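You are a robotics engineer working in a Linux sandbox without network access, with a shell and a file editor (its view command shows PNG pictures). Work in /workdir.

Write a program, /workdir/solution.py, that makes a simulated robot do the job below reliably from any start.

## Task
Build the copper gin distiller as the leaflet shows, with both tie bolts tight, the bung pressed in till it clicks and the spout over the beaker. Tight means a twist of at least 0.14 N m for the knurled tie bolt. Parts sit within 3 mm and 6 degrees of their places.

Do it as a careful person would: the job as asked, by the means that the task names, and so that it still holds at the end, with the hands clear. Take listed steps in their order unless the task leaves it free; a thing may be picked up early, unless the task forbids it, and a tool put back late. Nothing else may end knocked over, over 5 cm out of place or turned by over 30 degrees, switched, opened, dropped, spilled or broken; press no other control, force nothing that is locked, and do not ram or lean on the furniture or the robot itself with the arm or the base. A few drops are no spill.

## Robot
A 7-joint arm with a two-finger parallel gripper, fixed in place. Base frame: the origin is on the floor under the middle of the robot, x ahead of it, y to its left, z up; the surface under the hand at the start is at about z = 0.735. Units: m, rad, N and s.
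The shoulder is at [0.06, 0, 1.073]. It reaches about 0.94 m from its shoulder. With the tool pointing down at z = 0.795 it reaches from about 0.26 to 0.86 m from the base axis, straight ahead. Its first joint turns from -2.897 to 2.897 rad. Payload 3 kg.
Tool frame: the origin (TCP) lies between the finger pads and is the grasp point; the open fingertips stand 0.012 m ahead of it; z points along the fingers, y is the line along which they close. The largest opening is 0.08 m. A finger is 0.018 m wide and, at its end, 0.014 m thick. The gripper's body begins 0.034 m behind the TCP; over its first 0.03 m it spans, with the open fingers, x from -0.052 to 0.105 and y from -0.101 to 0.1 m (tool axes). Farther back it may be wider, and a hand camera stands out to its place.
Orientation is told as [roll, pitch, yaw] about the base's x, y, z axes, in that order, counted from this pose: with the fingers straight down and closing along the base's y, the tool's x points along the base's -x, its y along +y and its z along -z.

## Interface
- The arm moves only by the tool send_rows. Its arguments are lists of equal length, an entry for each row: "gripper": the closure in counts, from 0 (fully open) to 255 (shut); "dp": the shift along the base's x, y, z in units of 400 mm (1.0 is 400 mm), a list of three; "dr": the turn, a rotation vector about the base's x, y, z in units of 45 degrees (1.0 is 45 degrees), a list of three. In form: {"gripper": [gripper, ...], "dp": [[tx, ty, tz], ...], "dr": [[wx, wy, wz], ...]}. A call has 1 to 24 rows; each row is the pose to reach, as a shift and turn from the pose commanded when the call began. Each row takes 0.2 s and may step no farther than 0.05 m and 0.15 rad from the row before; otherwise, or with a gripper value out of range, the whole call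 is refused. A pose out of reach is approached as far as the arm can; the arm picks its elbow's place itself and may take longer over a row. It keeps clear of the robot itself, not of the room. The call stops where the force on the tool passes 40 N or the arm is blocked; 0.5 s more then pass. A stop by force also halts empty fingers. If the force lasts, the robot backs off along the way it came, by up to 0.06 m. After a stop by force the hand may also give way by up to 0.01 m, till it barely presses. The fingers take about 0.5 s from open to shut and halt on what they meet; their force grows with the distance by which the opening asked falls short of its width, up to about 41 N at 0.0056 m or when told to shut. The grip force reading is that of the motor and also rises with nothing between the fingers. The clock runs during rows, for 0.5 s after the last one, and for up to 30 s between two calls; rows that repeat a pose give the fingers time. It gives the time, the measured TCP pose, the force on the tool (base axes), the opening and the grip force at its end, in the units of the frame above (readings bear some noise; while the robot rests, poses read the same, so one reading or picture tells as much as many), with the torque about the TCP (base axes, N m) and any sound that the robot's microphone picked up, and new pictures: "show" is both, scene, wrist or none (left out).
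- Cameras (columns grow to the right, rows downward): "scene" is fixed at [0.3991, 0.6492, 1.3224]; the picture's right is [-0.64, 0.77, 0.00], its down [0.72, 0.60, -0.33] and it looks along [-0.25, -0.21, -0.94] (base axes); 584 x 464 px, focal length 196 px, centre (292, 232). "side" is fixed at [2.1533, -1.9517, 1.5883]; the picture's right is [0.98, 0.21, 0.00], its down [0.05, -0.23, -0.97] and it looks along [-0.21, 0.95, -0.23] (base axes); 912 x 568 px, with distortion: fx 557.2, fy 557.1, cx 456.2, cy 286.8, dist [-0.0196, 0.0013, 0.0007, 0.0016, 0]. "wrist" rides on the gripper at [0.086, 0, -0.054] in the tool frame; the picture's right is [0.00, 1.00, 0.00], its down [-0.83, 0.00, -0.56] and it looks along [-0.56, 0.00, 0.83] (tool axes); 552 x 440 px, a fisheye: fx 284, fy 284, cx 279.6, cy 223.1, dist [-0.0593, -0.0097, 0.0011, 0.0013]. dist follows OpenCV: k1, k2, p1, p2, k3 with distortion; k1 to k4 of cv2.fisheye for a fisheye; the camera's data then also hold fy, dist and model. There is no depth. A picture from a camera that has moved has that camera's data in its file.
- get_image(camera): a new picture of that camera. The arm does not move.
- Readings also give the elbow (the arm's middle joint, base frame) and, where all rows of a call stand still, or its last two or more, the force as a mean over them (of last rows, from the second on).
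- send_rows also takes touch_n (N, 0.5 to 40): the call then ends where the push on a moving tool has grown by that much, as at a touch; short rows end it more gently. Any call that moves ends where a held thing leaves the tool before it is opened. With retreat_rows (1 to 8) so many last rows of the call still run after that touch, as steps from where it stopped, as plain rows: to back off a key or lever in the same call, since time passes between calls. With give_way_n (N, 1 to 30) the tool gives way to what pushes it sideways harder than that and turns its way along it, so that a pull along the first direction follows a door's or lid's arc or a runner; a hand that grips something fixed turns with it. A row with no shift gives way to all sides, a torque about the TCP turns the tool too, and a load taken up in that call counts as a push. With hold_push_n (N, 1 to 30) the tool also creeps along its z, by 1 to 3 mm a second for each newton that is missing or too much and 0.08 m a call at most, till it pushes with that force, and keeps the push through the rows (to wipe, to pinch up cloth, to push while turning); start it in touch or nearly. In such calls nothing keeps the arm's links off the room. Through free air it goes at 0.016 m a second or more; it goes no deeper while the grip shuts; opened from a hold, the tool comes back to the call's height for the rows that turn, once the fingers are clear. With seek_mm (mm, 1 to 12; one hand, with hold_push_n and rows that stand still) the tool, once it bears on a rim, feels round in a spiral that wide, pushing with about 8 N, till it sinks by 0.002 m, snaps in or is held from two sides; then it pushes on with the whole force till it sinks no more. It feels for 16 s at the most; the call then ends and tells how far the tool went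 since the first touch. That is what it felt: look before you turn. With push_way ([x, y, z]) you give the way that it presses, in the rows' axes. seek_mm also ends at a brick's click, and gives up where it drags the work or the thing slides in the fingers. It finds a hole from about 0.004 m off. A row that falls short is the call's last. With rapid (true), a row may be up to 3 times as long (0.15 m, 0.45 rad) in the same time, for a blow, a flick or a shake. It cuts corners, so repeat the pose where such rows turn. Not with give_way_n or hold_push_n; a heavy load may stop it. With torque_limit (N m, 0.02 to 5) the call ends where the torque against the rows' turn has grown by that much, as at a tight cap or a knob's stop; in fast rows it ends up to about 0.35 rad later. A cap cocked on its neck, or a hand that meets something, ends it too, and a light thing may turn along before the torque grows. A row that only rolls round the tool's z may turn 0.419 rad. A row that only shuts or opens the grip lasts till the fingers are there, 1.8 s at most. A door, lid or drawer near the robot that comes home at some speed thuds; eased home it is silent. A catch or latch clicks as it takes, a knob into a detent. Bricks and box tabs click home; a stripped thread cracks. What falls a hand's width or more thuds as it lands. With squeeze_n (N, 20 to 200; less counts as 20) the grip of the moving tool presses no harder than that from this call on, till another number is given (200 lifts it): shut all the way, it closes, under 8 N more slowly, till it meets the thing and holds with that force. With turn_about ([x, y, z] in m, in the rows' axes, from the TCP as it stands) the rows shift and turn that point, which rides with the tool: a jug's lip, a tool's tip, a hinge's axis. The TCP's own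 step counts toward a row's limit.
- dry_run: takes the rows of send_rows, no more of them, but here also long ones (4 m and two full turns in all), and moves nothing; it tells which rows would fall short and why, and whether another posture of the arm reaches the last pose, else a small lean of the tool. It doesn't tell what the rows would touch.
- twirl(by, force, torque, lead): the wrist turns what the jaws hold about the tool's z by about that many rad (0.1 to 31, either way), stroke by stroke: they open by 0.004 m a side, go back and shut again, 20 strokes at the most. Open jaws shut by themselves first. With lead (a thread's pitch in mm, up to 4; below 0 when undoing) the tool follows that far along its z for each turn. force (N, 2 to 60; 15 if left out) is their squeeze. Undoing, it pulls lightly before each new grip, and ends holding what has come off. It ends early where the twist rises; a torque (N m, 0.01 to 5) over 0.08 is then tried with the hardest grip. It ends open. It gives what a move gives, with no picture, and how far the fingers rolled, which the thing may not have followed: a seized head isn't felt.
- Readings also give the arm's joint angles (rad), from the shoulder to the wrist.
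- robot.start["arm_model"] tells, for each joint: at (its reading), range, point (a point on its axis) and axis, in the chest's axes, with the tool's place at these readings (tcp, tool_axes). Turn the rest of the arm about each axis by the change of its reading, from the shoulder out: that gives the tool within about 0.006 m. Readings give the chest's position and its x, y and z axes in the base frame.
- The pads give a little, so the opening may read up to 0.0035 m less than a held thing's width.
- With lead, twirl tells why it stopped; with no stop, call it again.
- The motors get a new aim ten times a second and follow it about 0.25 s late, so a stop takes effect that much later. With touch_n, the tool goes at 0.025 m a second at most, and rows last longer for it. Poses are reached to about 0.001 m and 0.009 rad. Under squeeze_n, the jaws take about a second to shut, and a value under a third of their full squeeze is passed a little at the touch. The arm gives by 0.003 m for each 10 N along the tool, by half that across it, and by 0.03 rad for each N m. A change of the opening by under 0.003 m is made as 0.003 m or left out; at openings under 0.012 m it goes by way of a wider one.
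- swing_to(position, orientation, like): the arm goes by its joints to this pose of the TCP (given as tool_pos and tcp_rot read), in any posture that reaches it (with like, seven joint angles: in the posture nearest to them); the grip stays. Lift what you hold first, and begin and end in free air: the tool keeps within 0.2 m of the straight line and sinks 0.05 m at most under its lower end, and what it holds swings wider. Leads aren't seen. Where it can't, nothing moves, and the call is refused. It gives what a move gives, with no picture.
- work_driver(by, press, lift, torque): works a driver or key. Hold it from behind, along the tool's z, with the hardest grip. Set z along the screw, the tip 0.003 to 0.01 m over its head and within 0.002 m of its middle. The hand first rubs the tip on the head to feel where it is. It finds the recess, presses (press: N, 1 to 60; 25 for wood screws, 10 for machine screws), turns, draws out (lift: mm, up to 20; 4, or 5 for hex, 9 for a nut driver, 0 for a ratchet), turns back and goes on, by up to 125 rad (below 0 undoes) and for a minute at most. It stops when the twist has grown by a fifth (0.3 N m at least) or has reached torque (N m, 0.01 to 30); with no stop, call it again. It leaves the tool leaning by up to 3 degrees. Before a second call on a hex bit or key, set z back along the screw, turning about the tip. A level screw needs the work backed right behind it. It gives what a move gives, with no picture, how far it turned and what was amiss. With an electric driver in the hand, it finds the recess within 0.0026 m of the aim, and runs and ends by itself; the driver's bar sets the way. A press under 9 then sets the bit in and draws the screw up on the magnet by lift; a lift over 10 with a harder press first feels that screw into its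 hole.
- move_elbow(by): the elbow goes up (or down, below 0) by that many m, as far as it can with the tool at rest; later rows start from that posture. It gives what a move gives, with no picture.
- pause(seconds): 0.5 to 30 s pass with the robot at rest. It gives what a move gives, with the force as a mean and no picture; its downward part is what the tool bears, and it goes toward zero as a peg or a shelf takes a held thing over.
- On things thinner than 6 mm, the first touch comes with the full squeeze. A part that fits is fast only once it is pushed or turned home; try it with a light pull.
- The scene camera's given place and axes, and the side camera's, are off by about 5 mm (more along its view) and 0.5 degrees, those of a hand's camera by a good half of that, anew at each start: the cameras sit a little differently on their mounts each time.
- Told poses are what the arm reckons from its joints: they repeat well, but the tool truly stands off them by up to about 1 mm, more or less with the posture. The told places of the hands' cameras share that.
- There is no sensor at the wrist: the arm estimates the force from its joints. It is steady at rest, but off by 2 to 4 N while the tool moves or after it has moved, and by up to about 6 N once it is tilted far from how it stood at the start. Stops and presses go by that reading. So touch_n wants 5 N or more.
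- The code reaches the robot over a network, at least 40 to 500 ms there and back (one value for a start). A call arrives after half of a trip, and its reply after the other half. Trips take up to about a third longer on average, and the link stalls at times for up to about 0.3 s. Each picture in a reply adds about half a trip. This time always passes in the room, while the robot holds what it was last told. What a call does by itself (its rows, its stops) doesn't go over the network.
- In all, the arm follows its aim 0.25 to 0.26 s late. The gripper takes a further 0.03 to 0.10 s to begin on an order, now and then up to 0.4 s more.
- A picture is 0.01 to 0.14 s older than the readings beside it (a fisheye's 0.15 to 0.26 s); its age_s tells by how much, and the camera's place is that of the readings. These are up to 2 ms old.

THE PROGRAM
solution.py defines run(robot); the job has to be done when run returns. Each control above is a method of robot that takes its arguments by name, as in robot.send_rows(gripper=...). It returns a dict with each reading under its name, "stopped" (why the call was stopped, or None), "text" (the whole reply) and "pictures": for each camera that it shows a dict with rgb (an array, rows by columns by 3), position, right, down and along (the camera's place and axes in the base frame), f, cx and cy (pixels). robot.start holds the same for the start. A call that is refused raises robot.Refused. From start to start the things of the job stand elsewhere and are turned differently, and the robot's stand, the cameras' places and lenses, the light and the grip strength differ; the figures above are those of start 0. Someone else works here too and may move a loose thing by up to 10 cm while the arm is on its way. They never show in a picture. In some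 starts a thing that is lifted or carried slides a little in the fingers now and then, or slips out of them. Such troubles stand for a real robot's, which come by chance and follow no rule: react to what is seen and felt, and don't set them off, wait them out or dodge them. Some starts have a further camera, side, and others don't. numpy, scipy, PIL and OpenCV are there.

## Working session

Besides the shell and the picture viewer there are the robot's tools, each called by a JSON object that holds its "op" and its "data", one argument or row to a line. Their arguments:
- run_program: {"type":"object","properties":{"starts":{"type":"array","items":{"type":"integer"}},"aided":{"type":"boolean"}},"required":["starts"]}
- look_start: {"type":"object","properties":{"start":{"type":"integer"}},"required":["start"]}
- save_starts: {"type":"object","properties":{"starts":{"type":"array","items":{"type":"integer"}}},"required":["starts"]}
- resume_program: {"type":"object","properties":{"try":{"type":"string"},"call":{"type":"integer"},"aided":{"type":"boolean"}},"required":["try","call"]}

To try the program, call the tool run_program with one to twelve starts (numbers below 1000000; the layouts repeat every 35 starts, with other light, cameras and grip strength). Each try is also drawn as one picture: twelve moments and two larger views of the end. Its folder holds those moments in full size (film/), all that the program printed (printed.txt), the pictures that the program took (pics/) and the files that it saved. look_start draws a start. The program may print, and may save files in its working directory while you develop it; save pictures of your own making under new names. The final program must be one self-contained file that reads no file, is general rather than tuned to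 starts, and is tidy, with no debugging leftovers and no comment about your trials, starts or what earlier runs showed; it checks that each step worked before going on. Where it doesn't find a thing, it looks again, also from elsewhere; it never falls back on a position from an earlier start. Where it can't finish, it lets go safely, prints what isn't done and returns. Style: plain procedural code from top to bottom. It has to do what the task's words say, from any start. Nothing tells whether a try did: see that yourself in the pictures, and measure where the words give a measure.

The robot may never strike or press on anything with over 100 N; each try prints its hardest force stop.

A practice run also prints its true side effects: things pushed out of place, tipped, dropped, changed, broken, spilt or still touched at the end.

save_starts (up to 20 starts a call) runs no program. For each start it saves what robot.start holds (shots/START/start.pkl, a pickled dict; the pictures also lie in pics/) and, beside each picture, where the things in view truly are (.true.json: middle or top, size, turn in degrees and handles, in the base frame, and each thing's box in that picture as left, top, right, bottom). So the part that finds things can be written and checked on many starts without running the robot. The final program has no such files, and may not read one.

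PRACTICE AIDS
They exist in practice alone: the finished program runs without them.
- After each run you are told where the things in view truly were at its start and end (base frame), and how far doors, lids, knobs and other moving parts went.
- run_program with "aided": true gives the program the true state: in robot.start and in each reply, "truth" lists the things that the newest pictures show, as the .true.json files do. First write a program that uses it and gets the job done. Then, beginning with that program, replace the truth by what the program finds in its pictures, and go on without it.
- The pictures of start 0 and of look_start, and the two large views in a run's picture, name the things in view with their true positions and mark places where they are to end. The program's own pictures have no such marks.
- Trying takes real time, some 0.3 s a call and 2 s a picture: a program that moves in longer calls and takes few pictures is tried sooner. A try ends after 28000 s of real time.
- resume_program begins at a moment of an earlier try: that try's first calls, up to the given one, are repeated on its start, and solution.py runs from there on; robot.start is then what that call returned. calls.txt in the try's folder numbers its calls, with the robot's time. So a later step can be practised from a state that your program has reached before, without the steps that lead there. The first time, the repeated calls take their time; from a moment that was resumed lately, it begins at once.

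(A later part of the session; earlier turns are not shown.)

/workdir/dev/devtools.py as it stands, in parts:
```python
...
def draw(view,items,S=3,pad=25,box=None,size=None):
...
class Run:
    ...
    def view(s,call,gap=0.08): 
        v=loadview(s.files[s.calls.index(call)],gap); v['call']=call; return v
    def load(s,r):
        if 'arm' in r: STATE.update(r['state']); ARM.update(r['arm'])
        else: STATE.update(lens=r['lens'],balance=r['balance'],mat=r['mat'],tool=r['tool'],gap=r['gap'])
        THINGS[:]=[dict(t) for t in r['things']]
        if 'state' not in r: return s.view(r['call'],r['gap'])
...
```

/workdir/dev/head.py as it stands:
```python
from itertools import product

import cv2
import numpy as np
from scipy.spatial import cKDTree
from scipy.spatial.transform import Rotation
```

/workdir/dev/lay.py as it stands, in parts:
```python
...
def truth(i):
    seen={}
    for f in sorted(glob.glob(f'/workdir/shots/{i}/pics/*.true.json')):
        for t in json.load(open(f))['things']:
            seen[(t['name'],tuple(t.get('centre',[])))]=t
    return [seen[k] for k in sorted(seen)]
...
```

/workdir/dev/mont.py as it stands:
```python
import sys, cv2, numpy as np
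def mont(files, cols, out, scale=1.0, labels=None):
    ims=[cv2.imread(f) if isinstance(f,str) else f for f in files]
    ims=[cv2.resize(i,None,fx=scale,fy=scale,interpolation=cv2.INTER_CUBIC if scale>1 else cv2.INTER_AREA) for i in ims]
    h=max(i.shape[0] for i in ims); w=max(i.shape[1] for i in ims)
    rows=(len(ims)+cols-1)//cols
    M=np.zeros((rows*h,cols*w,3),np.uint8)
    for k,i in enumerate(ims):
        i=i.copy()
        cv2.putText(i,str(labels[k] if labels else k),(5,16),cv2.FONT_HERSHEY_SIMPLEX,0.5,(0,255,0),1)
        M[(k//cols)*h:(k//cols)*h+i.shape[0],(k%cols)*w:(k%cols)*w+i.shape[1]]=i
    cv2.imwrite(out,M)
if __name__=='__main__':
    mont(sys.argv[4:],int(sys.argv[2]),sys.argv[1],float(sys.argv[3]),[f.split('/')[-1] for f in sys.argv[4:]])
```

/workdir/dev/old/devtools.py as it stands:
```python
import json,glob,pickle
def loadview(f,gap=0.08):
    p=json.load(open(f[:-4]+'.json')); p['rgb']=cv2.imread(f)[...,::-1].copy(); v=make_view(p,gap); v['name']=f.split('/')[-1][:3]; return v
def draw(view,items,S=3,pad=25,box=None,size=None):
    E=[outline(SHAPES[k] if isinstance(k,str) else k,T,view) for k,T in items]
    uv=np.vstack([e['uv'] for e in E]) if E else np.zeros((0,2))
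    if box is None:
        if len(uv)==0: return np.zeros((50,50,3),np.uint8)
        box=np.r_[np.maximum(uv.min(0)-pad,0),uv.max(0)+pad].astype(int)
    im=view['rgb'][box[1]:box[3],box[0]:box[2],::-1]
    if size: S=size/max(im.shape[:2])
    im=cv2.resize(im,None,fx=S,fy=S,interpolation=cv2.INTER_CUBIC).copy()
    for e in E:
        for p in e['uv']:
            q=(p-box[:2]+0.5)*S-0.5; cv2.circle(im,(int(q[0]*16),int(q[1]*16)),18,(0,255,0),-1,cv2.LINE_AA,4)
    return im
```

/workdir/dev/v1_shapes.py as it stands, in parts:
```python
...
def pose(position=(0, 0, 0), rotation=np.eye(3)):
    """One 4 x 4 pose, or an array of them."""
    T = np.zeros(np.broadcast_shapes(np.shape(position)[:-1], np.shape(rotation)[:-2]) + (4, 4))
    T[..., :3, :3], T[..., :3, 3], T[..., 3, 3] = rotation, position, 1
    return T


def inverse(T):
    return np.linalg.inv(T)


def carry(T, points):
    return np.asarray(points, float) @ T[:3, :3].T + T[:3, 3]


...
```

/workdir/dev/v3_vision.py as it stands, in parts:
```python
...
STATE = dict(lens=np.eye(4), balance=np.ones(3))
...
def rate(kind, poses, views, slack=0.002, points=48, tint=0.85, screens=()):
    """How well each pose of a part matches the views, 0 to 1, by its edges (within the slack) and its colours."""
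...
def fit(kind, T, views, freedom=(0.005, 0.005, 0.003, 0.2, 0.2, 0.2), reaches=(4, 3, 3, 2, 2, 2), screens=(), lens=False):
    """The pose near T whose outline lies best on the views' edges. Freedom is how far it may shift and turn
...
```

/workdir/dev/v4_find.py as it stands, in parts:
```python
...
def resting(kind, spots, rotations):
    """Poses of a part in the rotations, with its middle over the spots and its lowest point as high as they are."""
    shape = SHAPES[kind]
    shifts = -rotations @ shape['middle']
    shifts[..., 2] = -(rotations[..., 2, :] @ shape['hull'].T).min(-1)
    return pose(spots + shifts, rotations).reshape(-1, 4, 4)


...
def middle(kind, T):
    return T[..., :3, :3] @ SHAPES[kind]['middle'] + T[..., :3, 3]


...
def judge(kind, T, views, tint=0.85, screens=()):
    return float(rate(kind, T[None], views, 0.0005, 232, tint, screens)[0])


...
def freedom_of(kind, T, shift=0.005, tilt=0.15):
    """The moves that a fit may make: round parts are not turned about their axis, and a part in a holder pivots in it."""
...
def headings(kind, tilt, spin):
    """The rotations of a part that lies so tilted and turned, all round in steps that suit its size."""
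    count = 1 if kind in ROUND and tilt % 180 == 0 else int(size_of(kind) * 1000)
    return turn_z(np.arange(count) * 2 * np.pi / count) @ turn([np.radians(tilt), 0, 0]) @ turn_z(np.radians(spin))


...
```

```bash
cd /workdir/dev; cat v3_vision.py v4_find.py
```

```text
# ---------------------------------------------------------------- pictures

MOUNT = pose([0.0863, 0.0002, -0.0545], np.array([[0, 1, 0], [-0.827, 0, -0.5622], [-0.5622, 0, 0.827]]).T)
STATE = dict(lens=np.eye(4), balance=np.ones(3))


def to_pixels(view, c):
    """Pixels of points that are given in the camera's own axes."""
    radial = np.hypot(c[..., 0], c[..., 1]) + 1e-9
    angle = np.arctan2(radial, c[..., 2])
    k, a2 = view['dist'], angle * angle
    scale = angle * (1 + a2 * (k[0] + a2 * (k[1] + a2 * (k[2] + a2 * k[3])))) / radial
    return np.stack([view['cx'] + view['f'] * scale * c[..., 0], view['cy'] + view['fy'] * scale * c[..., 1]], -1)


def camera(view):
    return view['told'] @ STATE['lens']


def project(view, points):
    return to_pixels(view, carry(inverse(camera(view)), points))


def paint(mask, pixels, value, margin):
    corners = cv2.convexHull(np.round(pixels).astype(np.int32))
    cv2.fillConvexPoly(mask, corners, value)
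    cv2.polylines(mask, [corners], True, value, 2 * margin)


def make_view(picture, gap):
    """A wrist picture with its edges, its materials and a mask: 2 for the room, 1 for the fingers, 0 for the rest."""
    axes = Rotation.from_matrix(np.array([picture['right'], picture['down'], picture['along']]).T).as_matrix()
    view = {key: picture[key] for key in ('f', 'fy', 'cx', 'cy', 'dist')}
    rgb = cv2.GaussianBlur(np.asarray(picture['rgb'], np.float32), (0, 0), 0.6)
    gx, gy = cv2.Sobel(rgb, -1, 1, 0) / 8, cv2.Sobel(rgb, -1, 0, 1) / 8
    doubled = np.stack([(gx * gx - gy * gy).sum(-1), 2 * (gx * gy).sum(-1)], -1)
    size = np.linalg.norm(doubled, axis=-1) + 1e-6
    contrast = np.sqrt(size) / (rgb.mean(-1) + 25)
    crisp = np.maximum(0, contrast - 0.6 * cv2.GaussianBlur(contrast, (0, 0), 2.5) - 0.004)
    view.update(told=pose(picture['position'], axes), gap=gap, rgb=rgb, blur=None,
                edges=doubled * (crisp / (crisp + 0.015) / size)[..., None])
    mask = np.zeros(rgb.shape[:2], np.uint8)
    cv2.circle(mask[:-5, :-5], (round(view['cx']), round(view['cy'])), round(0.93 * view['f']), 2, -1)
    mask[:5], mask[:, :5] = 0, 0
    from_tool = inverse(MOUNT @ STATE['lens'])
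    brink = to_pixels(view, np.array([[-1, y, 0.28] for y in np.linspace(-2, 2, 25)]) @ from_tool[:3, :3].T)
    cv2.fillPoly(mask, [np.vstack([brink, brink[::-1] + [0, 400]]).astype(np.int32)], 0)
    fingers = np.full_like(mask, 2)
    for side in (-1, 1):
        for y0, y1, z0, z1 in ((0, 0.0155, -0.009, 0.012), (0.008, 0.023, -0.02, -0.008), (0.009, 0.028, -0.04, -0.02)):
            corners = lattice([-0.0105, 0.0105], side * (gap / 2 + np.array([y0, y1])), [z0, z1])
            paint(fingers, to_pixels(view, carry(from_tool, corners)), 1, 2)
    view.update(mask=np.minimum(mask, fingers), known=np.full(mask.shape, 9, np.float32))
    sort_colours(view)
    return view


def sort_colours(view):
    hue, saturation, value = cv2.split(cv2.cvtColor((view['rgb'] * STATE['balance']).astype(np.float32), cv2.COLOR_RGB2HSV))
    hue = (hue + 90) % 360 - 90
    vivid = ramp(saturation + 0.0009 * (value - 150), 0.48, 0.6) * ramp(value, 12, 30)
    glare = 0.6 * ramp(view['rgb'].max(-1), 225, 248)
    bright = np.maximum(ramp(value / (cv2.blur(value, (41, 41)) + 1), 1.0, 1.25), ramp(value, 170, 220))
    grey = ramp(saturation, 0.3, 0.15)
    colours = [np.maximum(vivid * ramp(hue, 6, 11) * ramp(hue, 34, 27), glare),
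               np.maximum(vivid * ramp(hue, 27, 35) * ramp(hue, 75, 60), glare),
               vivid * ramp(hue, -25, -12) * ramp(hue, 12, 7),
               bright * grey, (0.7 + 0.3 * bright) * grey, 1 - vivid, np.ones_like(hue)]
    view['colours'] = np.rint(255 * np.stack(colours, -1)).astype(np.uint8)


def pixel_index(view, c):
    """For points in the camera's axes: the flat index of each one's pixel, and the mask value that it needs to be seen."""
    rows, columns = view['mask'].shape
    uv = np.rint(to_pixels(view, c)).astype(np.int32)
    index = np.clip(uv[..., 1], 0, rows - 1) * columns + np.clip(uv[..., 0], 0, columns - 1)
    return index * (c[..., 2] > 0), 1 + (np.abs(c[..., 0]) > view['gap'] / 2 - 0.001)


def in_sight(view, points):
    index, need = pixel_index(view, carry(inverse(camera(view)), points))
    return view['mask'].ravel()[index] >= need


def sample(image, uv):
    return cv2.remap(image, uv.astype(np.float32), None, cv2.INTER_LINEAR)


def inside(shape, points):
    """Which points, given in the shape's axes, lie within its turned bodies."""
    points, out = (1000 * points).astype(np.float32), np.zeros(points.shape[:-1], bool)
    for x, y, low, grid in shape['solids']:
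        r = (np.hypot(points[..., 0] - x, points[..., 1] - y) * 4).astype(int)
        z = ((points[..., 2] - low) * 4 + 1).astype(int)
        out |= grid[np.clip(z, 0, len(grid) - 1), np.minimum(r, grid.shape[1] - 1)]
    return out


def hidden(shape, points, eye):
    """Which points the shape hides from the eye; both are given in the shape's axes."""
    steps = np.cumsum(0.001 + 0.0002 * np.arange(32))
    return inside(shape, points[:, None] + unit(eye - points)[:, None] * steps[:, None]).any(1)


def screened(view, points, screens):
    """Which points lie behind the screens, things that are given as (kind, pose)."""
    out = np.zeros(len(points), bool)
    for kind, T in screens:
        out |= hidden(SHAPES[kind], carry(inverse(T), points), carry(inverse(T), camera(view)[:3, 3]))
    return out


def outline(shape, eye):
    """The edges that a shape shows to an eye, as rows of point, direction and weight."""
    parts, line = [shape['rims']], shape['lines']
    x, y, r, z, slope = shape['flanks'].T
    cosine = (r + slope * (eye[2] - z)) / (np.hypot(eye[0] - x, eye[1] - y) + 1e-9)
    across = unit(np.cross(line[:, 3:6], eye - line[:, :3])) * line[:, 6:]
    for side in (-1, 1):
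        a = np.arctan2(eye[1] - y, eye[0] - x) + side * np.arccos(np.clip(cosine, -1, 1))
        along = unit(np.stack([slope * np.cos(a), slope * np.sin(a), np.ones_like(a)], -1))
        parts.append(np.c_[x + r * np.cos(a), y + r * np.sin(a), z, along, np.ones_like(a)][np.abs(cosine) < 0.95])
        parts.append(np.c_[line[:, :3] + side * across, line[:, 3:6], np.where(line[:, 6] > 0, 1, 0.5)])
    edge = np.vstack(parts)
    edge[:, 6] *= np.linalg.norm(np.cross(edge[:, 3:6], unit(eye - edge[:, :3])), axis=1)
    return edge if shape['clear'] else edge[~hidden(shape, edge[:, :3], eye)]


def sketch(shape, key):
    """A few edge and skin points of a shape as seen from a rounded direction and distance."""
    if key not in shape['sketches']:
        *way, far = np.unravel_index(key, (13, 13, 13, 16))
        eye = shape['middle'] + unit(np.array(way) - 6) * 0.05 * 1.5 ** far
        skin = shape['skin'][(unit(eye - shape['skin'][:, :3]) * shape['skin'][:, 3:6]).sum(1) > 0.3]
        skin = spread(skin[skin[:, 6] != ANY] if (skin[:, 6] != ANY).any() else shape['skin'], 90)
        skin = skin[np.argsort(hidden(shape, skin[:, :3], eye), kind='stable')[:24]]
        edge = outline(shape, eye)
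        shape['sketches'][key] = np.vstack([skin, spread(edge, 232) if len(edge) else np.zeros((232, 7))]).astype(np.float32)
    return shape['sketches'][key]


def edge_field(view, blur):
    if view['blur'] != blur:
        field = cv2.GaussianBlur(view['edges'], (0, 0), blur) * np.float32(1 + 0.45 * blur)
        size = np.maximum(1, cv2.magnitude(*cv2.split(field)))
        view.update(blur=blur, field=(field / size[..., None]).reshape(-1, 2).astype(np.float16))
    return view['field']


def rate(kind, poses, views, slack=0.002, points=48, tint=0.85, screens=()):
    """How well each pose of a part matches the views, 0 to 1, by its edges (within the slack) and its colours."""
    shape = SHAPES[kind]
    sums = np.zeros((5, len(poses)))
    for view in views:
        local = (inverse(camera(view)) @ poses)[:, :3].astype(np.float32)
        centre = local[:, :, :3] @ shape['middle'] + local[:, :, 3]
        distance = np.linalg.norm(centre, axis=1)
        some = np.flatnonzero((centre[:, 2] > 0.55 * distance) & (distance < 0.5 + 3 * np.ptp(shape['hull'][:, 0])))
        if not len(some):
            continue
        blur = float(np.clip(1.5 ** np.round(np.log(slack * view['f'] / distance[some].min()) / np.log(1.5)), 0.45, 8))
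        for part in np.array_split(some, len(some) * points // 60000 + 1):
            R, far = local[part, :, :3], distance[part]
            way = np.rint(-6 * (centre[part, None] @ R)[:, 0] / far[:, None]).astype(int) + 6
            keys, which = np.unique(np.ravel_multi_index((*way.T, np.rint(np.log(far / 0.05) / 0.405).astype(int)),
                                                         (13, 13, 13, 16), mode='clip'), return_inverse=True)
            rows = np.array([sketch(shape, key)[:24 + points] for key in keys])[which]
            c = rows[..., :3] @ R.transpose(0, 2, 1) + local[part, None, :, 3]
            index, need = pixel_index(view, c)
            seen = (view['mask'].ravel()[index] >= need) * (0.3 / far[:, None]) ** 1.5
            if screens:
                seen *= ~screened(view, carry(camera(view), c.reshape(-1, 3)), screens).reshape(seen.shape)
            free = view['known'].ravel()[index] > c[..., 2]
            seen *= 0.4 + 0.6 * free
            colour = view['colours'].reshape(-1, ANY + 1)[index[:, :24], rows[:, :24, 6].astype(int)] * free[:, :24] / 255
            c, along = c[:, 24:], rows[:, 24:, 3:6] @ R.transpose(0, 2, 1)
            shrink = along[..., 2] / (far[:, None].astype(np.float32) + c[..., 2])
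            tx, ty = along[..., 0] - shrink * c[..., 0], along[..., 1] - shrink * c[..., 1]
            field = edge_field(view, blur)[index[:, 24:]] * free[:, 24:, None]
            edge = (field[..., 0] * (ty * ty - tx * tx) - 2 * field[..., 1] * tx * ty) / (tx * tx + ty * ty + 1e-9)
            weight = seen[:, 24:] * rows[:, 24:, 6]
            sums[:4, part] += [(weight * edge).mean(1), weight.mean(1), (seen[:, :24] * colour).mean(1), seen[:, :24].mean(1)]
    return np.maximum(0, sums[0] / (sums[1] + 0.25)) * (1 - tint + tint * sums[2] / (sums[3] + 0.05))


def edge_misses(kind, T, view, reach, screens=()):
    """For the outline of a part at pose T: its points, how far the picture's edges lie beside them (pixels),
    how that changes as a point shifts, and weights."""
    shape, eye = SHAPES[kind], camera(view)[:3, 3]
    edge = outline(shape, carry(inverse(T), eye))
    points = carry(T, edge[:, :3])
    keep = in_sight(view, points) & ~screened(view, points, screens)
    points, edge = points[keep], edge[keep]
    if not len(points):
        return points, np.zeros(0), points, np.zeros(0)
    uv = project(view, points)
    rates = np.stack([(project(view, points + 1e-5 * axis) - uv) / 1e-5 for axis in np.eye(3)], -1)
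    tangent = unit((rates @ (edge[:, 3:6] @ T[:3, :3].T)[..., None])[..., 0])
    normal = tangent[:, ::-1] * [1, -1]
    steps = np.arange(-reach - 1.5, reach + 1.51, 0.5)
    across = uv[:, None] + normal[:, None] * steps[:, None]
    colours = sum(sample(view['rgb'], across + k * tangent[:, None]) for k in (-1.2, 0, 1.2)) / 3
    rise, steps = np.linalg.norm(colours[:, 4:] - colours[:, :-4], axis=-1), steps[2:-2]
    contrast = rise / (colours[:, 2:-2].mean(-1) + 25)
    peak = (rise[:, 1:-1] >= rise[:, :-2]) & (rise[:, 1:-1] > rise[:, 2:])
    merit = peak * np.sqrt(contrast[:, 1:-1]) * np.exp(-0.5 * (steps[1:-1] / (0.7 * reach)) ** 2)
    k, n = merit.argmax(1) + 1, np.arange(len(uv))
    a, b, c = rise[n, k - 1], rise[n, k], rise[n, k + 1]
    miss = steps[k] + 0.25 * np.clip((a - c) / np.minimum(a - 2 * b + c, -1e-6), -1, 1)
    weight = edge[:, 6] * (merit.max(1) > 0) * ramp(contrast[n, k], 0.03, 0.2) / (1 + (miss / (0.35 * reach)) ** 2) ** 2
    return points, miss, (normal[:, None] @ rates)[:, 0], weight


def fit(kind, T, views, freedom=(0.005, 0.005, 0.003, 0.2, 0.2, 0.2), reaches=(4, 3, 3, 2, 2, 2), screens=(), lens=False):
    """The pose near T whose outline lies best on the views' edges. Freedom is how far it may shift and turn
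    (six sizes, or a matrix with such moves as its columns). With lens, the camera's seat on the hand is fitted too."""
    moves = np.diag(freedom) if np.ndim(freedom) == 1 else np.asarray(freedom)
    seat = np.array([0.004] * 3 + [0.006] * 3) * lens
    total = np.zeros(moves.shape[1] + 6)
    for reach in reaches:
        H, g, centre = np.eye(len(total)), -total, carry(T, SHAPES[kind]['middle'])
        for view in views:
            points, miss, rates, weight = edge_misses(kind, T, view, reach, screens)
            eye = camera(view)
            J = np.hstack([np.hstack([rates, np.cross(points - centre, rates)]) @ moves,
                           -seat * np.hstack([rates @ eye[:3, :3], np.cross(points - eye[:3, 3], rates) @ eye[:3, :3]])])
            H, g = H + 0.4 * (J.T * weight) @ J, g + 0.4 * (J.T * weight) @ miss
        step = np.linalg.solve(H, g)
        total, change = total + step, moves @ step[:-6]
        T = pose(centre + change[:3], turn(change[3:])) @ shifted(T, -centre)
        STATE['lens'] = STATE['lens'] @ pose(seat[:3] * step[-6:-3], turn(seat[3:] * step[-3:]))
    return T


# ---------------------------------------------------------------- finding things

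THINGS = []


def ground(points):
    """The height of the table, the mat, its pads, the still's board or its boiler under points."""
    x, y, _ = np.moveaxis(carry(inverse(STATE['mat']), points), -1, 0)
    level = np.full(x.shape, -MAT_HEIGHT)
    for (x0, x1, y0, y1), height in ((MAT, 0), (BOARD, BOARD_HEIGHT)):
        level[(x > x0) & (x < x1) & (y > y0) & (y < y1)] = height
    for px, py, radius, height in [(*pad, PAD_RADIUS, PAD_HEIGHT) for pad in PADS] + [(0, 0, BOILER_RADIUS, BOILER_HEIGHT)]:
        level[np.hypot(x - px, y - py) < radius] = height
    return STATE['mat'][2, 3] + level


def height_over_ground(poses, points):
    """For each pose, how high over the ground the lowest of the points is that ride with it."""
    points = (poses[:, :3, :3] @ points.T + poses[:, :3, 3:]).transpose(0, 2, 1)
    return (points[..., 2] - ground(points)).min(1)


def table_spots(kind):
    step = 0.003 if size_of(kind) < 0.025 else 0.005
    spots = carry(STATE['mat'], lattice(np.arange(-0.52, 0.57, step), np.arange(TABLE_FRONT, 0.22, step), [0]))
    return np.c_[spots[:, :2], ground(spots)]


def spots_round(kind, centre, radius):
    spots = table_spots(kind)
    far = np.linalg.norm((spots - centre)[:, :2], axis=1)
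    return spots[far < far.min() + radius]


def resting(kind, spots, rotations):
    """Poses of a part in the rotations, with its middle over the spots and its lowest point as high as they are."""
    shape = SHAPES[kind]
    shifts = -rotations @ shape['middle']
    shifts[..., 2] = -(rotations[..., 2, :] @ shape['hull'].T).min(-1)
    return pose(spots + shifts, rotations).reshape(-1, 4, 4)


def size_of(kind):
    return np.linalg.norm(SHAPES[kind]['hull'] - SHAPES[kind]['middle'], axis=1).max()


def middle(kind, T):
    return T[..., :3, :3] @ SHAPES[kind]['middle'] + T[..., :3, 3]


def peaks(kind, poses, scores, count, apart=0.015):
    """The best few poses that lie apart from each other."""
    places, scores, best = middle(kind, poses)[:, :2], scores.copy(), []
    while len(best) < count and scores.max() > 0.01:
        best.append(poses[scores.argmax()])
        scores[np.linalg.norm(places - places[scores.argmax()], axis=1) < apart] = 0
    return best


def judge(kind, T, views, tint=0.85, screens=()):
    return float(rate(kind, T[None], views, 0.0005, 232, tint, screens)[0])


def cover(view, things):
    """Note how far off the view shows known things, so that a search skips what is not well in front of them,
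    and blank the long edges of mat and table, between which anything would seem to lie."""
    view['known'][:] = 9
    pieces = [carry(inverse(camera(view)) @ thing['T'], piece) for thing in things for piece in SHAPES[thing['kind']]['pieces']]
    pieces = [c[c[:, 2] > 0.3 * np.linalg.norm(c, axis=1)] for c in pieces]
    for distance, c in sorted([(c[:, 2].min(), c) for c in pieces if len(c)], key=lambda entry: -entry[0]):
        paint(view['known'], to_pixels(view, c), float(distance) - 0.04, 2)
    for y, z, x0, x1 in ((MAT[2], -0.003, *MAT[:2]), (MAT[3], 0, *MAT[:2]), (TABLE_FRONT, -MAT_HEIGHT, -0.7, 0.6)):
        c = carry(inverse(camera(view)) @ STATE['mat'], lattice(np.linspace(x0, x1, 90), [y], [z]))
        line = to_pixels(view, c[c[:, 2] > 0.3 * np.linalg.norm(c, axis=1)])
        cv2.polylines(view['mask'], [np.round(line).astype(np.int32)], False, 0, 7)


def explain(view, things):
    """Take the outlines of known things out of a view's edges, so that they don't pass for something else."""
    for kind, T in things:
        edge = outline(SHAPES[kind], carry(inverse(T), camera(view)[:3, 3]))
        edge = edge[in_sight(view, carry(T, edge[:, :3]))]
        dashes = project(view, carry(T, edge[:, None, :3] + edge[:, None, 3:6] * [[-0.002], [0.002]]))
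        cv2.polylines(view['edges'], list(np.round(dashes).astype(np.int32)), False, (0, 0), 2)
    view['blur'] = None


def find_base(views, level):
    """The still's base, from pictures taken high over the table, and how well it matches."""
    spots = lattice(np.arange(-0.3, 0.95, 0.008), np.arange(-0.9, 0.9, 0.008), [level])
    spots = spots[np.abs(np.hypot(spots[:, 0], spots[:, 1]) - 0.6) < 0.32]
    found = []
    for T in peaks('base', pose(spots), rate('base', pose(spots), views, 0.005), 4, 0.05):
        near = T[:3, 3] + lattice(*[np.arange(-0.012, 0.013, 0.004)] * 2, [0])
        poses = pose(near[:, None], turn_z(np.radians(np.arange(0, 360, 5)))).reshape(-1, 4, 4)
        T = fit('base', poses[rate('base', poses, views, 0.003, 120).argmax()], views, (0.01, 0.01, 0.005, 0, 0, 0.1))
        found.append((judge('base', T, views), T))
    return max(found, key=lambda entry: entry[0], default=(0, None))


def calibrate(T, views):
    """Fit the base and the camera's true seat on the hand to close pictures from all round."""
    rows, offsets = [np.diag([0.02] * 3 + [0.1] * 3)], [np.zeros(6)]
    for view in views:
        steps = lattice(*[np.arange(-0.012, 0.0121, 0.0015)] * 2, [-0.006, 0, 0.006]) @ camera(view)[:3, :3].T
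        seen = shifted(T, steps)[rate('base', shifted(T, steps), [view], 0.001, 200).argmax()]
        seen = fit('base', seen, [view], (0.005, 0.005, 0.005, 0, 0, 0.05))
        rows.append(np.hstack([np.eye(3), -camera(view)[:3, :3]]))
        offsets.append(seen[:3, 3] - T[:3, 3])
    change = np.linalg.lstsq(np.vstack(rows), np.concatenate(offsets), rcond=None)[0]
    STATE['lens'] = STATE['lens'] @ pose(change[3:])
    return fit('base', shifted(T, change[:3]), views, (0.01, 0.01, 0.01, 0, 0, 0.05), (4, 4, 3, 3, 2, 2, 2, 2), lens=True)


def balance_white(views):
    spots = carry(STATE['mat'], lattice(np.linspace(*MAT[:2], 40), np.linspace(MAT[2], -0.09, 10), [0]))
    grey = np.median(np.vstack([sample(view['rgb'], project(view, spots)[None])[0][in_sight(view, spots)] for view in views]), 0)
    STATE['balance'] = grey.mean() / grey
    for view in views:
        sort_colours(view)


def find_scenery(kind, views, angles):
    """Something large that stands on the table round the mat, or None."""
    B = STATE['mat']
    spots = lattice(np.arange(-0.75, 0.7, 0.01), np.arange(-0.3, 0.45, 0.01), [-MAT_HEIGHT])
    spots = spots[(spots[:, 0] < MAT[0]) | (spots[:, 0] > MAT[1]) | (spots[:, 1] > MAT[3])]
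    poses = B @ pose(spots[:, None], turn_z(np.array(angles))).reshape(-1, 4, 4)
    found = [fit(kind, T, views, (0.01, 0.01, 0, 0, 0, 0.1), (8, 6, 4, 3, 2))
             for T in peaks(kind, poses, rate(kind, poses, views, 0.006), 4)]
    return max([(judge(kind, T, views), T) for T in found], key=lambda entry: entry[0], default=(0, None))


def holder_of(kind, T):
    """The point about which a part pivots if it stands in one of its holders, else None."""
    for spot in HOLDERS.get(kind, ()):
        if T[2, 2] > 0.97 and np.linalg.norm(carry(T, spot[2] * UP) - carry(STATE['mat'], spot)) < 0.014:
            return carry(STATE['mat'], spot)
    return None


def in_holders(kind):
    return [STATE['mat'] @ pose([x, y, 0]) for x, y, _ in HOLDERS.get(kind, ())]


def freedom_of(kind, T, shift=0.005, tilt=0.15):
    """The moves that a fit may make: round parts are not turned about their axis, and a part in a holder pivots in it."""
    moves, pivot = np.zeros((6, 6)), holder_of(kind, T)
    moves[:3, :3], moves[3:, 3:] = shift * np.eye(3), tilt * T[:3, :3] * [1, 1, kind not in ROUND]
    if pivot is not None:
        moves = moves * [0.1, 0.1, 0.3, 0.15 if kind == 'bolt' else 0.6, 0.15, 0.1]
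        moves[:3, 3:] = np.cross(moves[3:, 3:].T, middle(kind, T) - pivot).T
    return moves


def nearest(views, point):
    return sorted([view for view in views if in_sight(view, point[None])[0]],
                  key=lambda view: np.linalg.norm(camera(view)[:3, 3] - point))[:5]


def search(kind, views, spots, rotations, count):
    """The likeliest rough poses of a part that rests on one of the spots in one of the rotations."""
    scores = np.array([rate(kind, resting(kind, spots, R), views, 0.0025, 36) for R in rotations])
    best = np.argsort(-scores.max(0))[:2000]
    return peaks(kind, resting(kind, spots[best], rotations[scores.argmax(0)[best]]), scores.max(0)[best], count)


def headings(kind, tilt, spin):
    """The rotations of a part that lies so tilted and turned, all round in steps that suit its size."""
    count = 1 if kind in ROUND and tilt % 180 == 0 else int(size_of(kind) * 1000)
    return turn_z(np.arange(count) * 2 * np.pi / count) @ turn([np.radians(tilt), 0, 0]) @ turn_z(np.radians(spin))


def scatter(kind, T, moves, count):
    """Poses strewn round T within about three times the moves, and how far off each one is."""
    centre = middle(kind, T)
    draws = np.random.default_rng(0).normal(size=(count, moves.shape[1])) * np.linspace(0, 1.8, count)[:, None] ** 0.5
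    changes = draws @ moves.T
    return pose(centre + changes[:, :3], turn(changes[:, 3:])) @ shifted(T, -centre), (draws ** 2).sum(1)


def close_in(kind, T, views, screens=()):
    """The best match of a part, however it is tilted, near a rough pose, and its score. Near the ground it rests on that."""
    views, hull = nearest(views, middle(kind, T)), spread(SHAPES[kind]['hull'][::-1], 200)
    grounded = height_over_ground(T[None], hull)[0] < 0.012
    if kind in ('head', 'condenser'):
        steps = np.arange(-0.008, 0.0081, 0.004)
        poses = (T @ pose(lattice(steps, steps, [0])[:, None], turn_z(np.radians(np.arange(0, 360, 8))))).reshape(-1, 4, 4)
        T = poses[rate(kind, poses, views, 0.002, 160).argmax()]
    for scale in (1, 0.6, 0.3):
        poses = scatter(kind, T, freedom_of(kind, T, 0.003 * scale, min(0.2, 0.008 / size_of(kind)) * scale), 1500)[0]
        poses[:, 2, 3] -= grounded * height_over_ground(poses, hull)
        T = poses[rate(kind, poses, views, 0.0025 * scale, 100).argmax()]
    T = fit(kind, T, views, freedom_of(kind, T, 0.002, 0.1), (3, 2, 2, 2), screens)
    return judge(kind, T, views, screens=screens), T


def refit(kind, T, views, moves, screens=(), bonus=1.04):
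    """The best match of a part within about three times the moves from pose T, and its score by edges alone.
    The match nearest to T gets the bonus."""
    poses, offsets = scatter(kind, T, moves, 2500)
    scores = rate(kind, poses, views, 0.0012, 100, 0) - 0.002 * offsets
    found = [fit(kind, start, views, moves * 0.5, (4, 3, 2, 2, 2), screens) for start in (T, *poses[np.argsort(-scores)[:9:3]])]
    scores = np.array([judge(kind, match, views, 0, screens) for match in found])
    best = (scores * [bonus, 1, 1, 1]).argmax()
    return scores[best], found[best]


def swivel(kind, T, views, pivot, turns, screens=()):
    """The best match of a piece of a part, for turns about a pivot; these are given in the part's axes."""
    turns = np.array(turns) @ T[:3, :3].T
    return refit(kind, T, views, np.c_[np.cross(turns, middle(kind, T) - carry(T, pivot)), turns].T, screens)[1]
```

```bash
cd /workdir/dev; mkdir -p old/ctx9; cp head.py v?_*.py m?_*.py dbg.py old/ctx9/; cat tmp.py; echo ------; cat env.py; echo -----; cat ed.py; echo ----; cat x4.py; ls ../runs | tail -30; du -sh ../runs
```

```text
exec(open('env.py').read())
ims=[]
R=Run('022_start9'); rs=[r for r in R.rec if r['tag']=='matches' and r['call']>190]
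r=rs[2]; R.load(r); I=inverse(STATE['mat']); V=[R.view(*c) for c in r['calls']]
c=carry(STATE['mat'],[.241,-.016,0]); sp=spots_round('beaker',c,0.012)
f=[close_in('beaker',T,V) for T in search('beaker',V,sp,headings('beaker',90,0),3)]
f+=[close_in('beaker',upended('beaker',f[0][1]),V)]
for s,T in f: print(round(s,2),(middle('beaker',I@T)*1000).round(),(I@T)[:3,2].round(2))
T=max(f,key=lambda e:e[0])[1]; ims=[draw(v,[('beaker',T)],size=260) for v in V]
for r in rs[:1]+rs[4:5]:
    R.load(r); V=[R.view(*c) for c in r['calls']]; print(len(V),'true',judge('beaker',T,V),rate('beaker',T[None],V,0.0025,36),[(round(s,2),(middle('beaker',I@X)*1000).round().tolist()) for s,X in r['found']])
    for v in V: cover(v,[t for t in others(*built()) if t['kind']!='holders']); explain(v,screens_for(None))
    print('covered',judge('beaker',T,V),rate('beaker',T[None],V,0.0025,36),overlap('beaker',T))
    if len(V)==3: ims+=[draw(v,[('beaker',T)]+[(t['kind'],t['T']) for t in THINGS if t['kind']=='chamber'],size=260) for v in V[:2]]
mont(ims,5,'m1.png')
------
import os
os.environ['OMP_NUM_THREADS']=os.environ['OPENBLAS_NUM_THREADS']='1'
MODS=[m for m in ('head.py','v1_shapes.py','v2_kit.py','v3_vision.py','v4_find.py','m1_arm.py','m2_plan.py','m3_look.py','m4_job.py','m5_bolts.py') if os.path.exists(m)]
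for m in MODS+['devtools.py','data.py']: exec(compile(open(m).read(),m,'exec'))
cv2.setNumThreads(1)
-----
def sub(f,old,new,n=1):
    s=open(f).read()
    assert s.count(old)>=1,(f,old)
    assert n!=1 or s.count(old)==1,(f,'many',old)
    open(f,'w').write(s.replace(old,new))
def put(f,name,text):
    """replace top-level function name by text (or append)"""
    import re
    s=open(f).read(); m=re.search(rf'^def {name}\(',s,re.M)
    text=text.strip('\n')+'\n'
    if not m: s=s.rstrip('\n')+'\n\n\n'+text
    else:
        e=re.search(r'\n\n\n(?=\S)',s[m.start():])
        s=s[:m.start()]+text+(s[m.start()+e.start()+1:] if e else '')
    open(f,'w').write(s)
def drop(f,name):
    import re
    s=open(f).read(); m=re.search(rf'^def {name}\(',s,re.M); e=re.search(r'\n\n\n(?=\S)',s[m.start():])
    open(f,'w').write(s[:m.start()]+s[m.start()+e.end():] if e else s[:m.start()].rstrip('\n')+'\n')
----
_PLAN={5:['nut','bolt','bolt','bolt'],1:['bolt']*4,9:['beaker']*5,2:['condenser']*4,3:['plate','plate','cap','cap','cap','glass','glass'],
       11:['-plate','-glass','chamber','chamber','basket','basket','head','head']}
_put=put; _DROP=[False]
def put(robot,thing,step):
    if _DROP[0]:
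        _DROP[0]=False; g=np.random.default_rng(_N[0]); big=thing['kind'] in ('bolt','condenser','pipe')
        for k in range(60):
            p=carry(STATE['mat'],[g.uniform(-.25,.35),g.uniform(-.13,-.02),0.04+0.95*size_of(thing['kind'])+0.04*g.random()])
            R=turn(g.choice([-1,1])*(0.35 if big else 0.8)*STATE['mat'][:3,:3]@unit([g.normal()*(0.3 if big else 1),g.normal(),0]))@STATE['tool'][:3,:3]; T=pose(p+big*0.05*UP,R); q,c=postures(T[None])
            if c[0]<1 and room_at(q,thing)[0]>0.03 and travel(robot,T,thing): break
        _say('TEST DROP',thing['kind']); set_jaws(robot,thing['width']+0.012,4)
        return False
    return _put(robot,thing,step)
def _nut(robot):
    bolt=[t for t in THINGS if t['kind']=='bolt'][0]; step=dict(next_seat(None,'base',(0,-46,77),12.5,8.5),kind='bolt')
    cost,grip,bolt['width']=choose_grip(bolt,seat_of(step)); take(robot,bolt,grip,True); choose_spin(bolt,step); travel(robot,tool_at(bolt,step,0.04),bolt); aim(robot,bolt,step,0.016)
    for tilt,off in ((0,0),(1,0),(2,0),(3,0),(5,0),(0,1.5),(0,-1.5),(0,3),(0,-3),(0,6),(0,9),(0,0)):
        def at(h): return seat_of(step)@pose([off/1000,0,0.0085],turn([np.radians(tilt),0,0]))@pose([0,0,h-0.0085])@inverse(bolt['hold'])
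        aim(robot,bolt,step,0.018); move(robot,at(0.016),0.004,2); r=move(robot,at(0.002),0.0015,touch_n=6)
        _say('NUT',tilt,off,_mm((STATE['tool']@bolt['hold']-seat_of(step))[2,3]),bool(r['stopped'])); snap(robot); move(robot,at(0.018),0.004,1)
    move(robot,shifted(STATE['tool'],0.03*UP)); _DROP[0]=True; put(robot,bolt,step); T=STATE['tool']@bolt['hold']; THINGS[:]=others(bolt); look_for(robot,'bolt',[T])
def _bolt(robot):
    for k in range(4):
        bolts=[t for t in THINGS if t['kind']=='bolt']
        if not bolts: return
        bolt=min(bolts,key=lambda t:t['T'][2,2]); up=bolt['T'][2,2]>0.8
        if up and k: return
        _DROP[0]=up; step=dict(next_seat(bolt,'base',(0,-46,77),12.5,8.5),kind='bolt')
        cost,grip,bolt['width']=choose_grip(bolt,seat_of(step)); direct=np.isfinite(cost)
        if not direct: cost,grip,bolt['width']=choose_pinch(bolt)
        if not np.isfinite(cost): return
        fit_part(robot,bolt,step,grip,direct); THINGS[:]=others(bolt); look_for(robot,'bolt',[bolt['T']])
def _run(robot):
    learn_arm(robot.start); note(robot.start); STATE['grip']=0; survey(robot)
    for name in _PLAN[_S[0]]:
        if name=='nut': _nut(robot); continue
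        if name=='bolt': _bolt(robot); _ck((0,'bolt'),True,0,0); continue
        step=[s for s in STEPS if s[0]==name.strip('-')][0]; _DROP[0]=name[0]!='-'
        if built()[-1]['kind']==name:
            t=built()[-1]; t.update(placed=False,sunk=step[3]/1000,views=[])
        if not do_step(robot,*step) and name not in ('cap','basket'): break
019_start0
019_start1
019_start10
019_start11
019_start13
019_start2
019_start21
019_start3
019_start6
019_start7
019_start8
019_start9
020_start1
020_start10
020_start11
020_start2
020_start21
020_start3
021_start1
021_start10
021_start2
021_start21
021_start4
021_start9
022_start1
022_start11
022_start2
022_start3
022_start5
022_start9
691M	../runs
```

```bash
cd /workdir/dev; cat sim.py | head -150
```

```text
"""sim.py RUN START [slip rate] [seed]: smoke test of ../solution.py (a dbg build) in a crude world without physics, from RUN's survey"""
import os,sys,json,pickle
os.environ['OMP_NUM_THREADS']=os.environ['OPENBLAS_NUM_THREADS']='1'
os.makedirs(f'/tmp/sim{sys.argv[2]}',exist_ok=True); os.chdir(f'/tmp/sim{sys.argv[2]}')
exec(compile(open('/workdir/solution.py').read(),'/workdir/solution.py','exec')); cv2.setNumThreads(1)
r=[r for r in pickle.load(open(f'/workdir/runs/{sys.argv[1]}/rec.pkl','rb'))['rec'] if r['tag']=='state'][0]
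THINGS[:]=[{**t,'views':[]} for t in r['things']]; STATE.update(r['state'],balance=np.ones(3)); ARM.update(r['arm'])
W=[dict(kind=t['kind'],T=t['T'].copy()) for t in THINGS]; CAM=json.load(open('/workdir/start0/pics/000_wrist.json'))
RGB=np.array([(200,95,40),(205,160,40),(170,25,25),(235,235,235),(200,200,200),(90,90,95),(170,170,165)]); SLIP=float((sys.argv+[0])[3]); G=np.random.default_rng(int((sys.argv+[0,0])[4]))
class Sim:
    class Refused(Exception): pass
    T,q,gap,held=STATE['tool'],STATE['q'],0.08,None
    def rep(s,stopped=None,**k): return dict(t=0,ft_force=[0]*3,torque=[0]*3,tool_pos=s.T[:3,3],tcp_rot=Rotation.from_matrix(s.T[:3,:3]@DOWNWARD).as_euler('xyz'),finger_gap=s.gap,stopped=stopped,text='',**{'joint angles':s.q},**k)
    def fall(s,w,sure=False):
        k,T=w['kind'],w['T']; B=inverse(STATE['mat'])@T; s.held=None
        for H in in_holders(k):
            if np.linalg.norm((H-T)[:2,3])<0.004 and B[2,3]<0.045 and T[2,2]>0.95: w['T']=H; return
        if not sure and s.seat is not None and np.linalg.norm((s.seat-T)[:3,3])<0.02: w['T']=shifted(T,(s.seat-T)[:3,3]); return
        R=headings(k,*([(0,0)]+LIES[k])[G.integers(1+len(LIES[k])) if (T[2,2]<0.95 or sure) and k!='bolt' else int(k=='bolt')]); R=R[G.integers(len(R))]
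        for n in range(200):
            p=middle(k,T)+G.normal(size=3)*0.002*n; p[2]=ground(p[None])[0]; w['T']=resting(k,p[None],R)[0]
            if abs(p[2]-STATE['mat'][2,3])<1e-4 and cKDTree(cloud([o for o in W if o is not w])).query(cloud([w]))[0].min()>0.004: break
    seat=None
    def send_rows(s,gripper,dp,dr,**k):
        P=pose(s.T[:3,3]+0.4*np.array(dp),turn(np.array(dr)*np.pi/4)@s.T[:3,:3]); A=np.vstack([s.T[None],P]); ask=0.08*(1-gripper[0]/255)
        assert len(P)<=24 and np.linalg.norm(np.diff(A[:,:3,3],axis=0),axis=1).max()<0.05 and np.linalg.norm(Rotation.from_matrix(A[1:,:3,:3]@A[:-1,:3,:3].transpose(0,2,1)).as_rotvec(),axis=1).max()<0.15
        if s.held and ask>s.gap: s.fall(s.held)
        if not s.held and ask<0.001<s.gap:
            for w in W:
                c=carry(inverse(s.T),cloud([w])); c=c[(np.abs(c)<[0.009,s.gap/2,0.012]).all(1)]
                if len(c) and w['kind'] in KIT: s.held=w; s.gap=np.ptp(c[:,1]); s.hold=pose([0,-(c[:,1].max()+c[:,1].min())/2,0])@inverse(s.T)@w['T']; s.left=G.integers(3,25) if G.random()<SLIP else 1e9; break
        if not s.held: s.gap=ask
        for T in P:
            s.q=postures(T[None],s.q)[0][0]; s.T=T
            if s.held:
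                s.held['T']=T@s.hold; s.left-=1
                if s.left<0: s.fall(s.held,True); s.gap=0; return s.rep('the held thing left the tool')
                if 'touch_n' in k and s.seat is not None and np.linalg.norm((s.held['T']-s.seat)[:2,3])<0.01 and (s.held['T']-s.seat)[2,3]<0: return s.rep('touch')
        if k.get('touch_n',0)>=20:
            [w.update(T=shifted(w['T'],-0.007*UP)) for w in W if w['kind']=='bung']; return s.rep('touch',heard='snap')
        return s.rep()
    def swing_to(s,position,orientation,like): s.q=np.array(like); s.T=pose(position,Rotation.from_euler('xyz',orientation).as_matrix()@DOWNWARD); return s.rep()
    def twirl(s,by,torque,**k):
        w=min([w for w in W if w['kind']=='bolt'],key=lambda w:np.linalg.norm((w['T']-s.T)[:2,3])); head=[w for w in W if w['kind']=='head'][0]
        n=np.clip(((w['T']-head['T'])[2,3]+0.142)*6283,0,by); w['T']=shifted(w['T'],-n/6283*UP); return s.rep('torque asked' if n<by else None,**{'fingers rolled':n})
    def get_image(s,camera):
        told=s.T@MOUNT; C=inverse(told@STATE['lens']); im=np.full((440,552,3),130,np.uint8); polys=[]; a=np.linspace(0,2*np.pi,25)
        for w in W:
            sh,L=SHAPES[w['kind']],C@w['T']; c=middle(w['kind'],L)
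            if w['kind']!='holders' and (np.linalg.norm(c)>0.7 or c[2]<0): continue
            for x,y,pr in sh['bodies']:
                for i,(p,n) in enumerate(zip(pr,pr[1:]+pr[:1])):
                    u,v=[carry(L,np.c_[x+r*np.cos(a),y+r*np.sin(a),z+0*a]/1000) for r,z,_ in (p,n)]; Q=np.stack([u[:-1],u[1:],v[1:],v[:-1]],1)
                    N=np.cross(Q[:,2]-Q[:,0],Q[:,3]-Q[:,1]); col=(RGB[p[2]]*(0.55+0.45*(i*0.41%1))).tolist(); ok=((N*Q[:,0]).sum(1)<0)&(Q[...,2].min(1)>0.01)
                    polys+=[(np.linalg.norm(q,axis=1).mean(),uv,col) for q,uv in zip(Q[ok],to_pixels(CAM,Q[ok]))]
            for l in sh['lines'][sh['lines'][:,6]>0]:
                p,d=carry(L,l[:3]),L[:3,:3]@l[3:6]*0.002; e=unit(np.cross(d,p))*l[6]
                if p[2]>0.02: polys.append((np.linalg.norm(p),to_pixels(CAM,np.array([p-d-e,p+d-e,p+d+e,p-d+e])),RGB[0].tolist()))
        for _,uv,col in sorted(polys,key=lambda e:-e[0]): cv2.fillConvexPoly(im,np.round(uv*16).astype(np.int32),col,cv2.LINE_8,4)
        return s.rep(pictures=dict(wrist={**CAM,'rgb':im,'position':told[:3,3],'right':told[:3,0],'down':told[:3,1],'along':told[:3,2]}))
robot=Sim(); robot.start=robot.rep(); _S[0]=int(sys.argv[2])
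def learn_arm(s): pass
def survey(robot): return THINGS[0]
_cs=choose_spin
def choose_spin(thing,step):
    robot.seat=None if step['on'][0]['kind']=='sheath' else shifted(seat_of(step),step['proud']*(step['kind']!='basket')*UP); return _cs(thing,step)
if len(sys.argv)>5: exec(sys.argv[5])
_run(_Robot(robot)); print('ended',_N[0],'calls',round(_tm.process_time()),'s')
```

```bash
cd /workdir/dev; cat > tmp.py <<'E'
exec(open('env.py').read())
ims=[]
R=Run('022_start9'); rs=[r for r in R.rec if r['tag']=='matches' and r['call']>190]
for r in rs: print(r['call'],len(r['calls']),r['count'])
r=rs[2]; R.load(r); I=inverse(STATE['mat']); V=[R.view(*c) for c in r['calls']]
k=max(c for c in R.truth if c<=r['call'] and any('beaker' in t['name'] for t in R.truth[c])); print([t for t in R.truth[k] if 'beaker' in t['name']])
c=carry(STATE['mat'],[.241,-.016,0]); P=np.vstack([resting('beaker',c[None],Rr) for Rr in headings('beaker',90,0)])
print(rate('beaker',P,V,0.0025,36).round(2)); print(rate('beaker',P,V,0.0015,232).round(2))
f=[]
for T in P:
    T=fit('beaker',T,V,freedom_of('beaker',T,0.002,0.1),(4,3,2,2,2)); f.append((judge('beaker',T,V),T))
print(np.round([s for s,T in f],2))
T=max(f,key=lambda e:e[0])[1]; print((middle('beaker',I@T)*1000).round(),(I@T)[:3,2].round(2))
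ims=[draw(v,[('beaker',T)],size=300) for v in V]+[draw(v,[('cap',T@pose([0,0,0.02]))],size=300) for v in V][:0]
mont(ims,3,'m1.png')
E
python tmp.py; grep -n "def draw" -A22 devtools.py
```

```text
198 3 3
210 3 2
223 3 2
234 3 2
261 11 3
275 3 2
289 3 2
304 3 2
317 3 3
329 3 2
342 3 2
356 3 2
381 11 3
395 3 2
410 3 2
425 3 2
[{'name': 'receiving beaker', 'centre': [0.506, -0.05, 0.764], 'size': [0.042, 0.042, 0.055], 'yaw': -11.0, 'tilt': 90, 'foot_top_z': [0.739, 0.79]}]
[0.16 0.07 0.   0.   0.   0.06 0.11 0.14 0.21 0.26 0.18 0.06 0.   0.   0.   0.16 0.27 0.18 0.09 0.02 0.02 0.06 0.13 0.16 0.19 0.2  0.23 0.17 0.03 0.   0.   0.02 0.18
 0.26]
[0.16 0.07 0.02 0.   0.   0.04 0.06 0.11 0.18 0.21 0.15 0.04 0.   0.   0.01 0.15 0.27 0.16 0.1  0.04 0.01 0.03 0.06 0.11 0.14 0.18 0.19 0.11 0.03 0.   0.   0.03 0.16
 0.29]
[0.13 0.06 0.02 0.   0.01 0.03 0.04 0.09 0.15 0.16 0.13 0.02 0.   0.   0.02 0.15 0.34 0.12 0.08 0.05 0.01 0.03 0.04 0.08 0.13 0.14 0.13 0.08 0.02 0.   0.   0.04 0.14
 0.4 ]
[241. -17.  19.] [ 0.98 -0.19  0.01]
6:def draw(view,items,S=3,pad=25,box=None,size=None):
7-    E=[]
8-    for k,T in items:
9-        X=carry(T,outline(SHAPES[k],carry(inverse(T),camera(view)[:3,3]))[:,:3]); E.append(project(view,X[in_sight(view,X)]))
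10-    uv=np.vstack(E) if E else np.zeros((0,2))
11-    if box is None:
12-        if len(uv)==0: return np.zeros((50,50,3),np.uint8)
13-        box=np.r_[np.maximum(uv.min(0)-pad,0),uv.max(0)+pad].astype(int)
14-    box=np.array(box)
15-    im=view['raw'][box[1]:box[3],box[0]:box[2],::-1]
16-    if size: S=size/max(im.shape[:2])
17-    im=cv2.resize(im,None,fx=S,fy=S,interpolation=cv2.INTER_CUBIC).copy()
18-    for p in uv:
19-        q=(p-box[:2]+0.5)*S-0.5; cv2.circle(im,(int(q[0]*16),int(q[1]*16)),14 if S>1.5 else 6,(0,255,0),-1,cv2.LINE_AA,4)
20-    return im
21-class Run:
22-    def __init__(s,name):
23-        s.dir=f'../runs/{name}'; d=pickle.load(open(s.dir+'/rec.pkl','rb')); s.rec=d['rec']; s.truth=d['truth']
24-        s.files=sorted(glob.glob(s.dir+'/pics/*_wrist.png'),key=lambda f:int(f.split('/')[-1].split('_')[0]))[1:]
25-        s.calls=[int(l.split()[0]) for l in open(s.dir+'/calls.txt') if 'get_image' in l]
26-        s.calls=s.calls[len(s.calls)-len(s.files):]
27-    def view(s,call,gap=0.08): 
28-        v=loadview(s.files[s.calls.index(call)],gap); v['call']=call; return v
```

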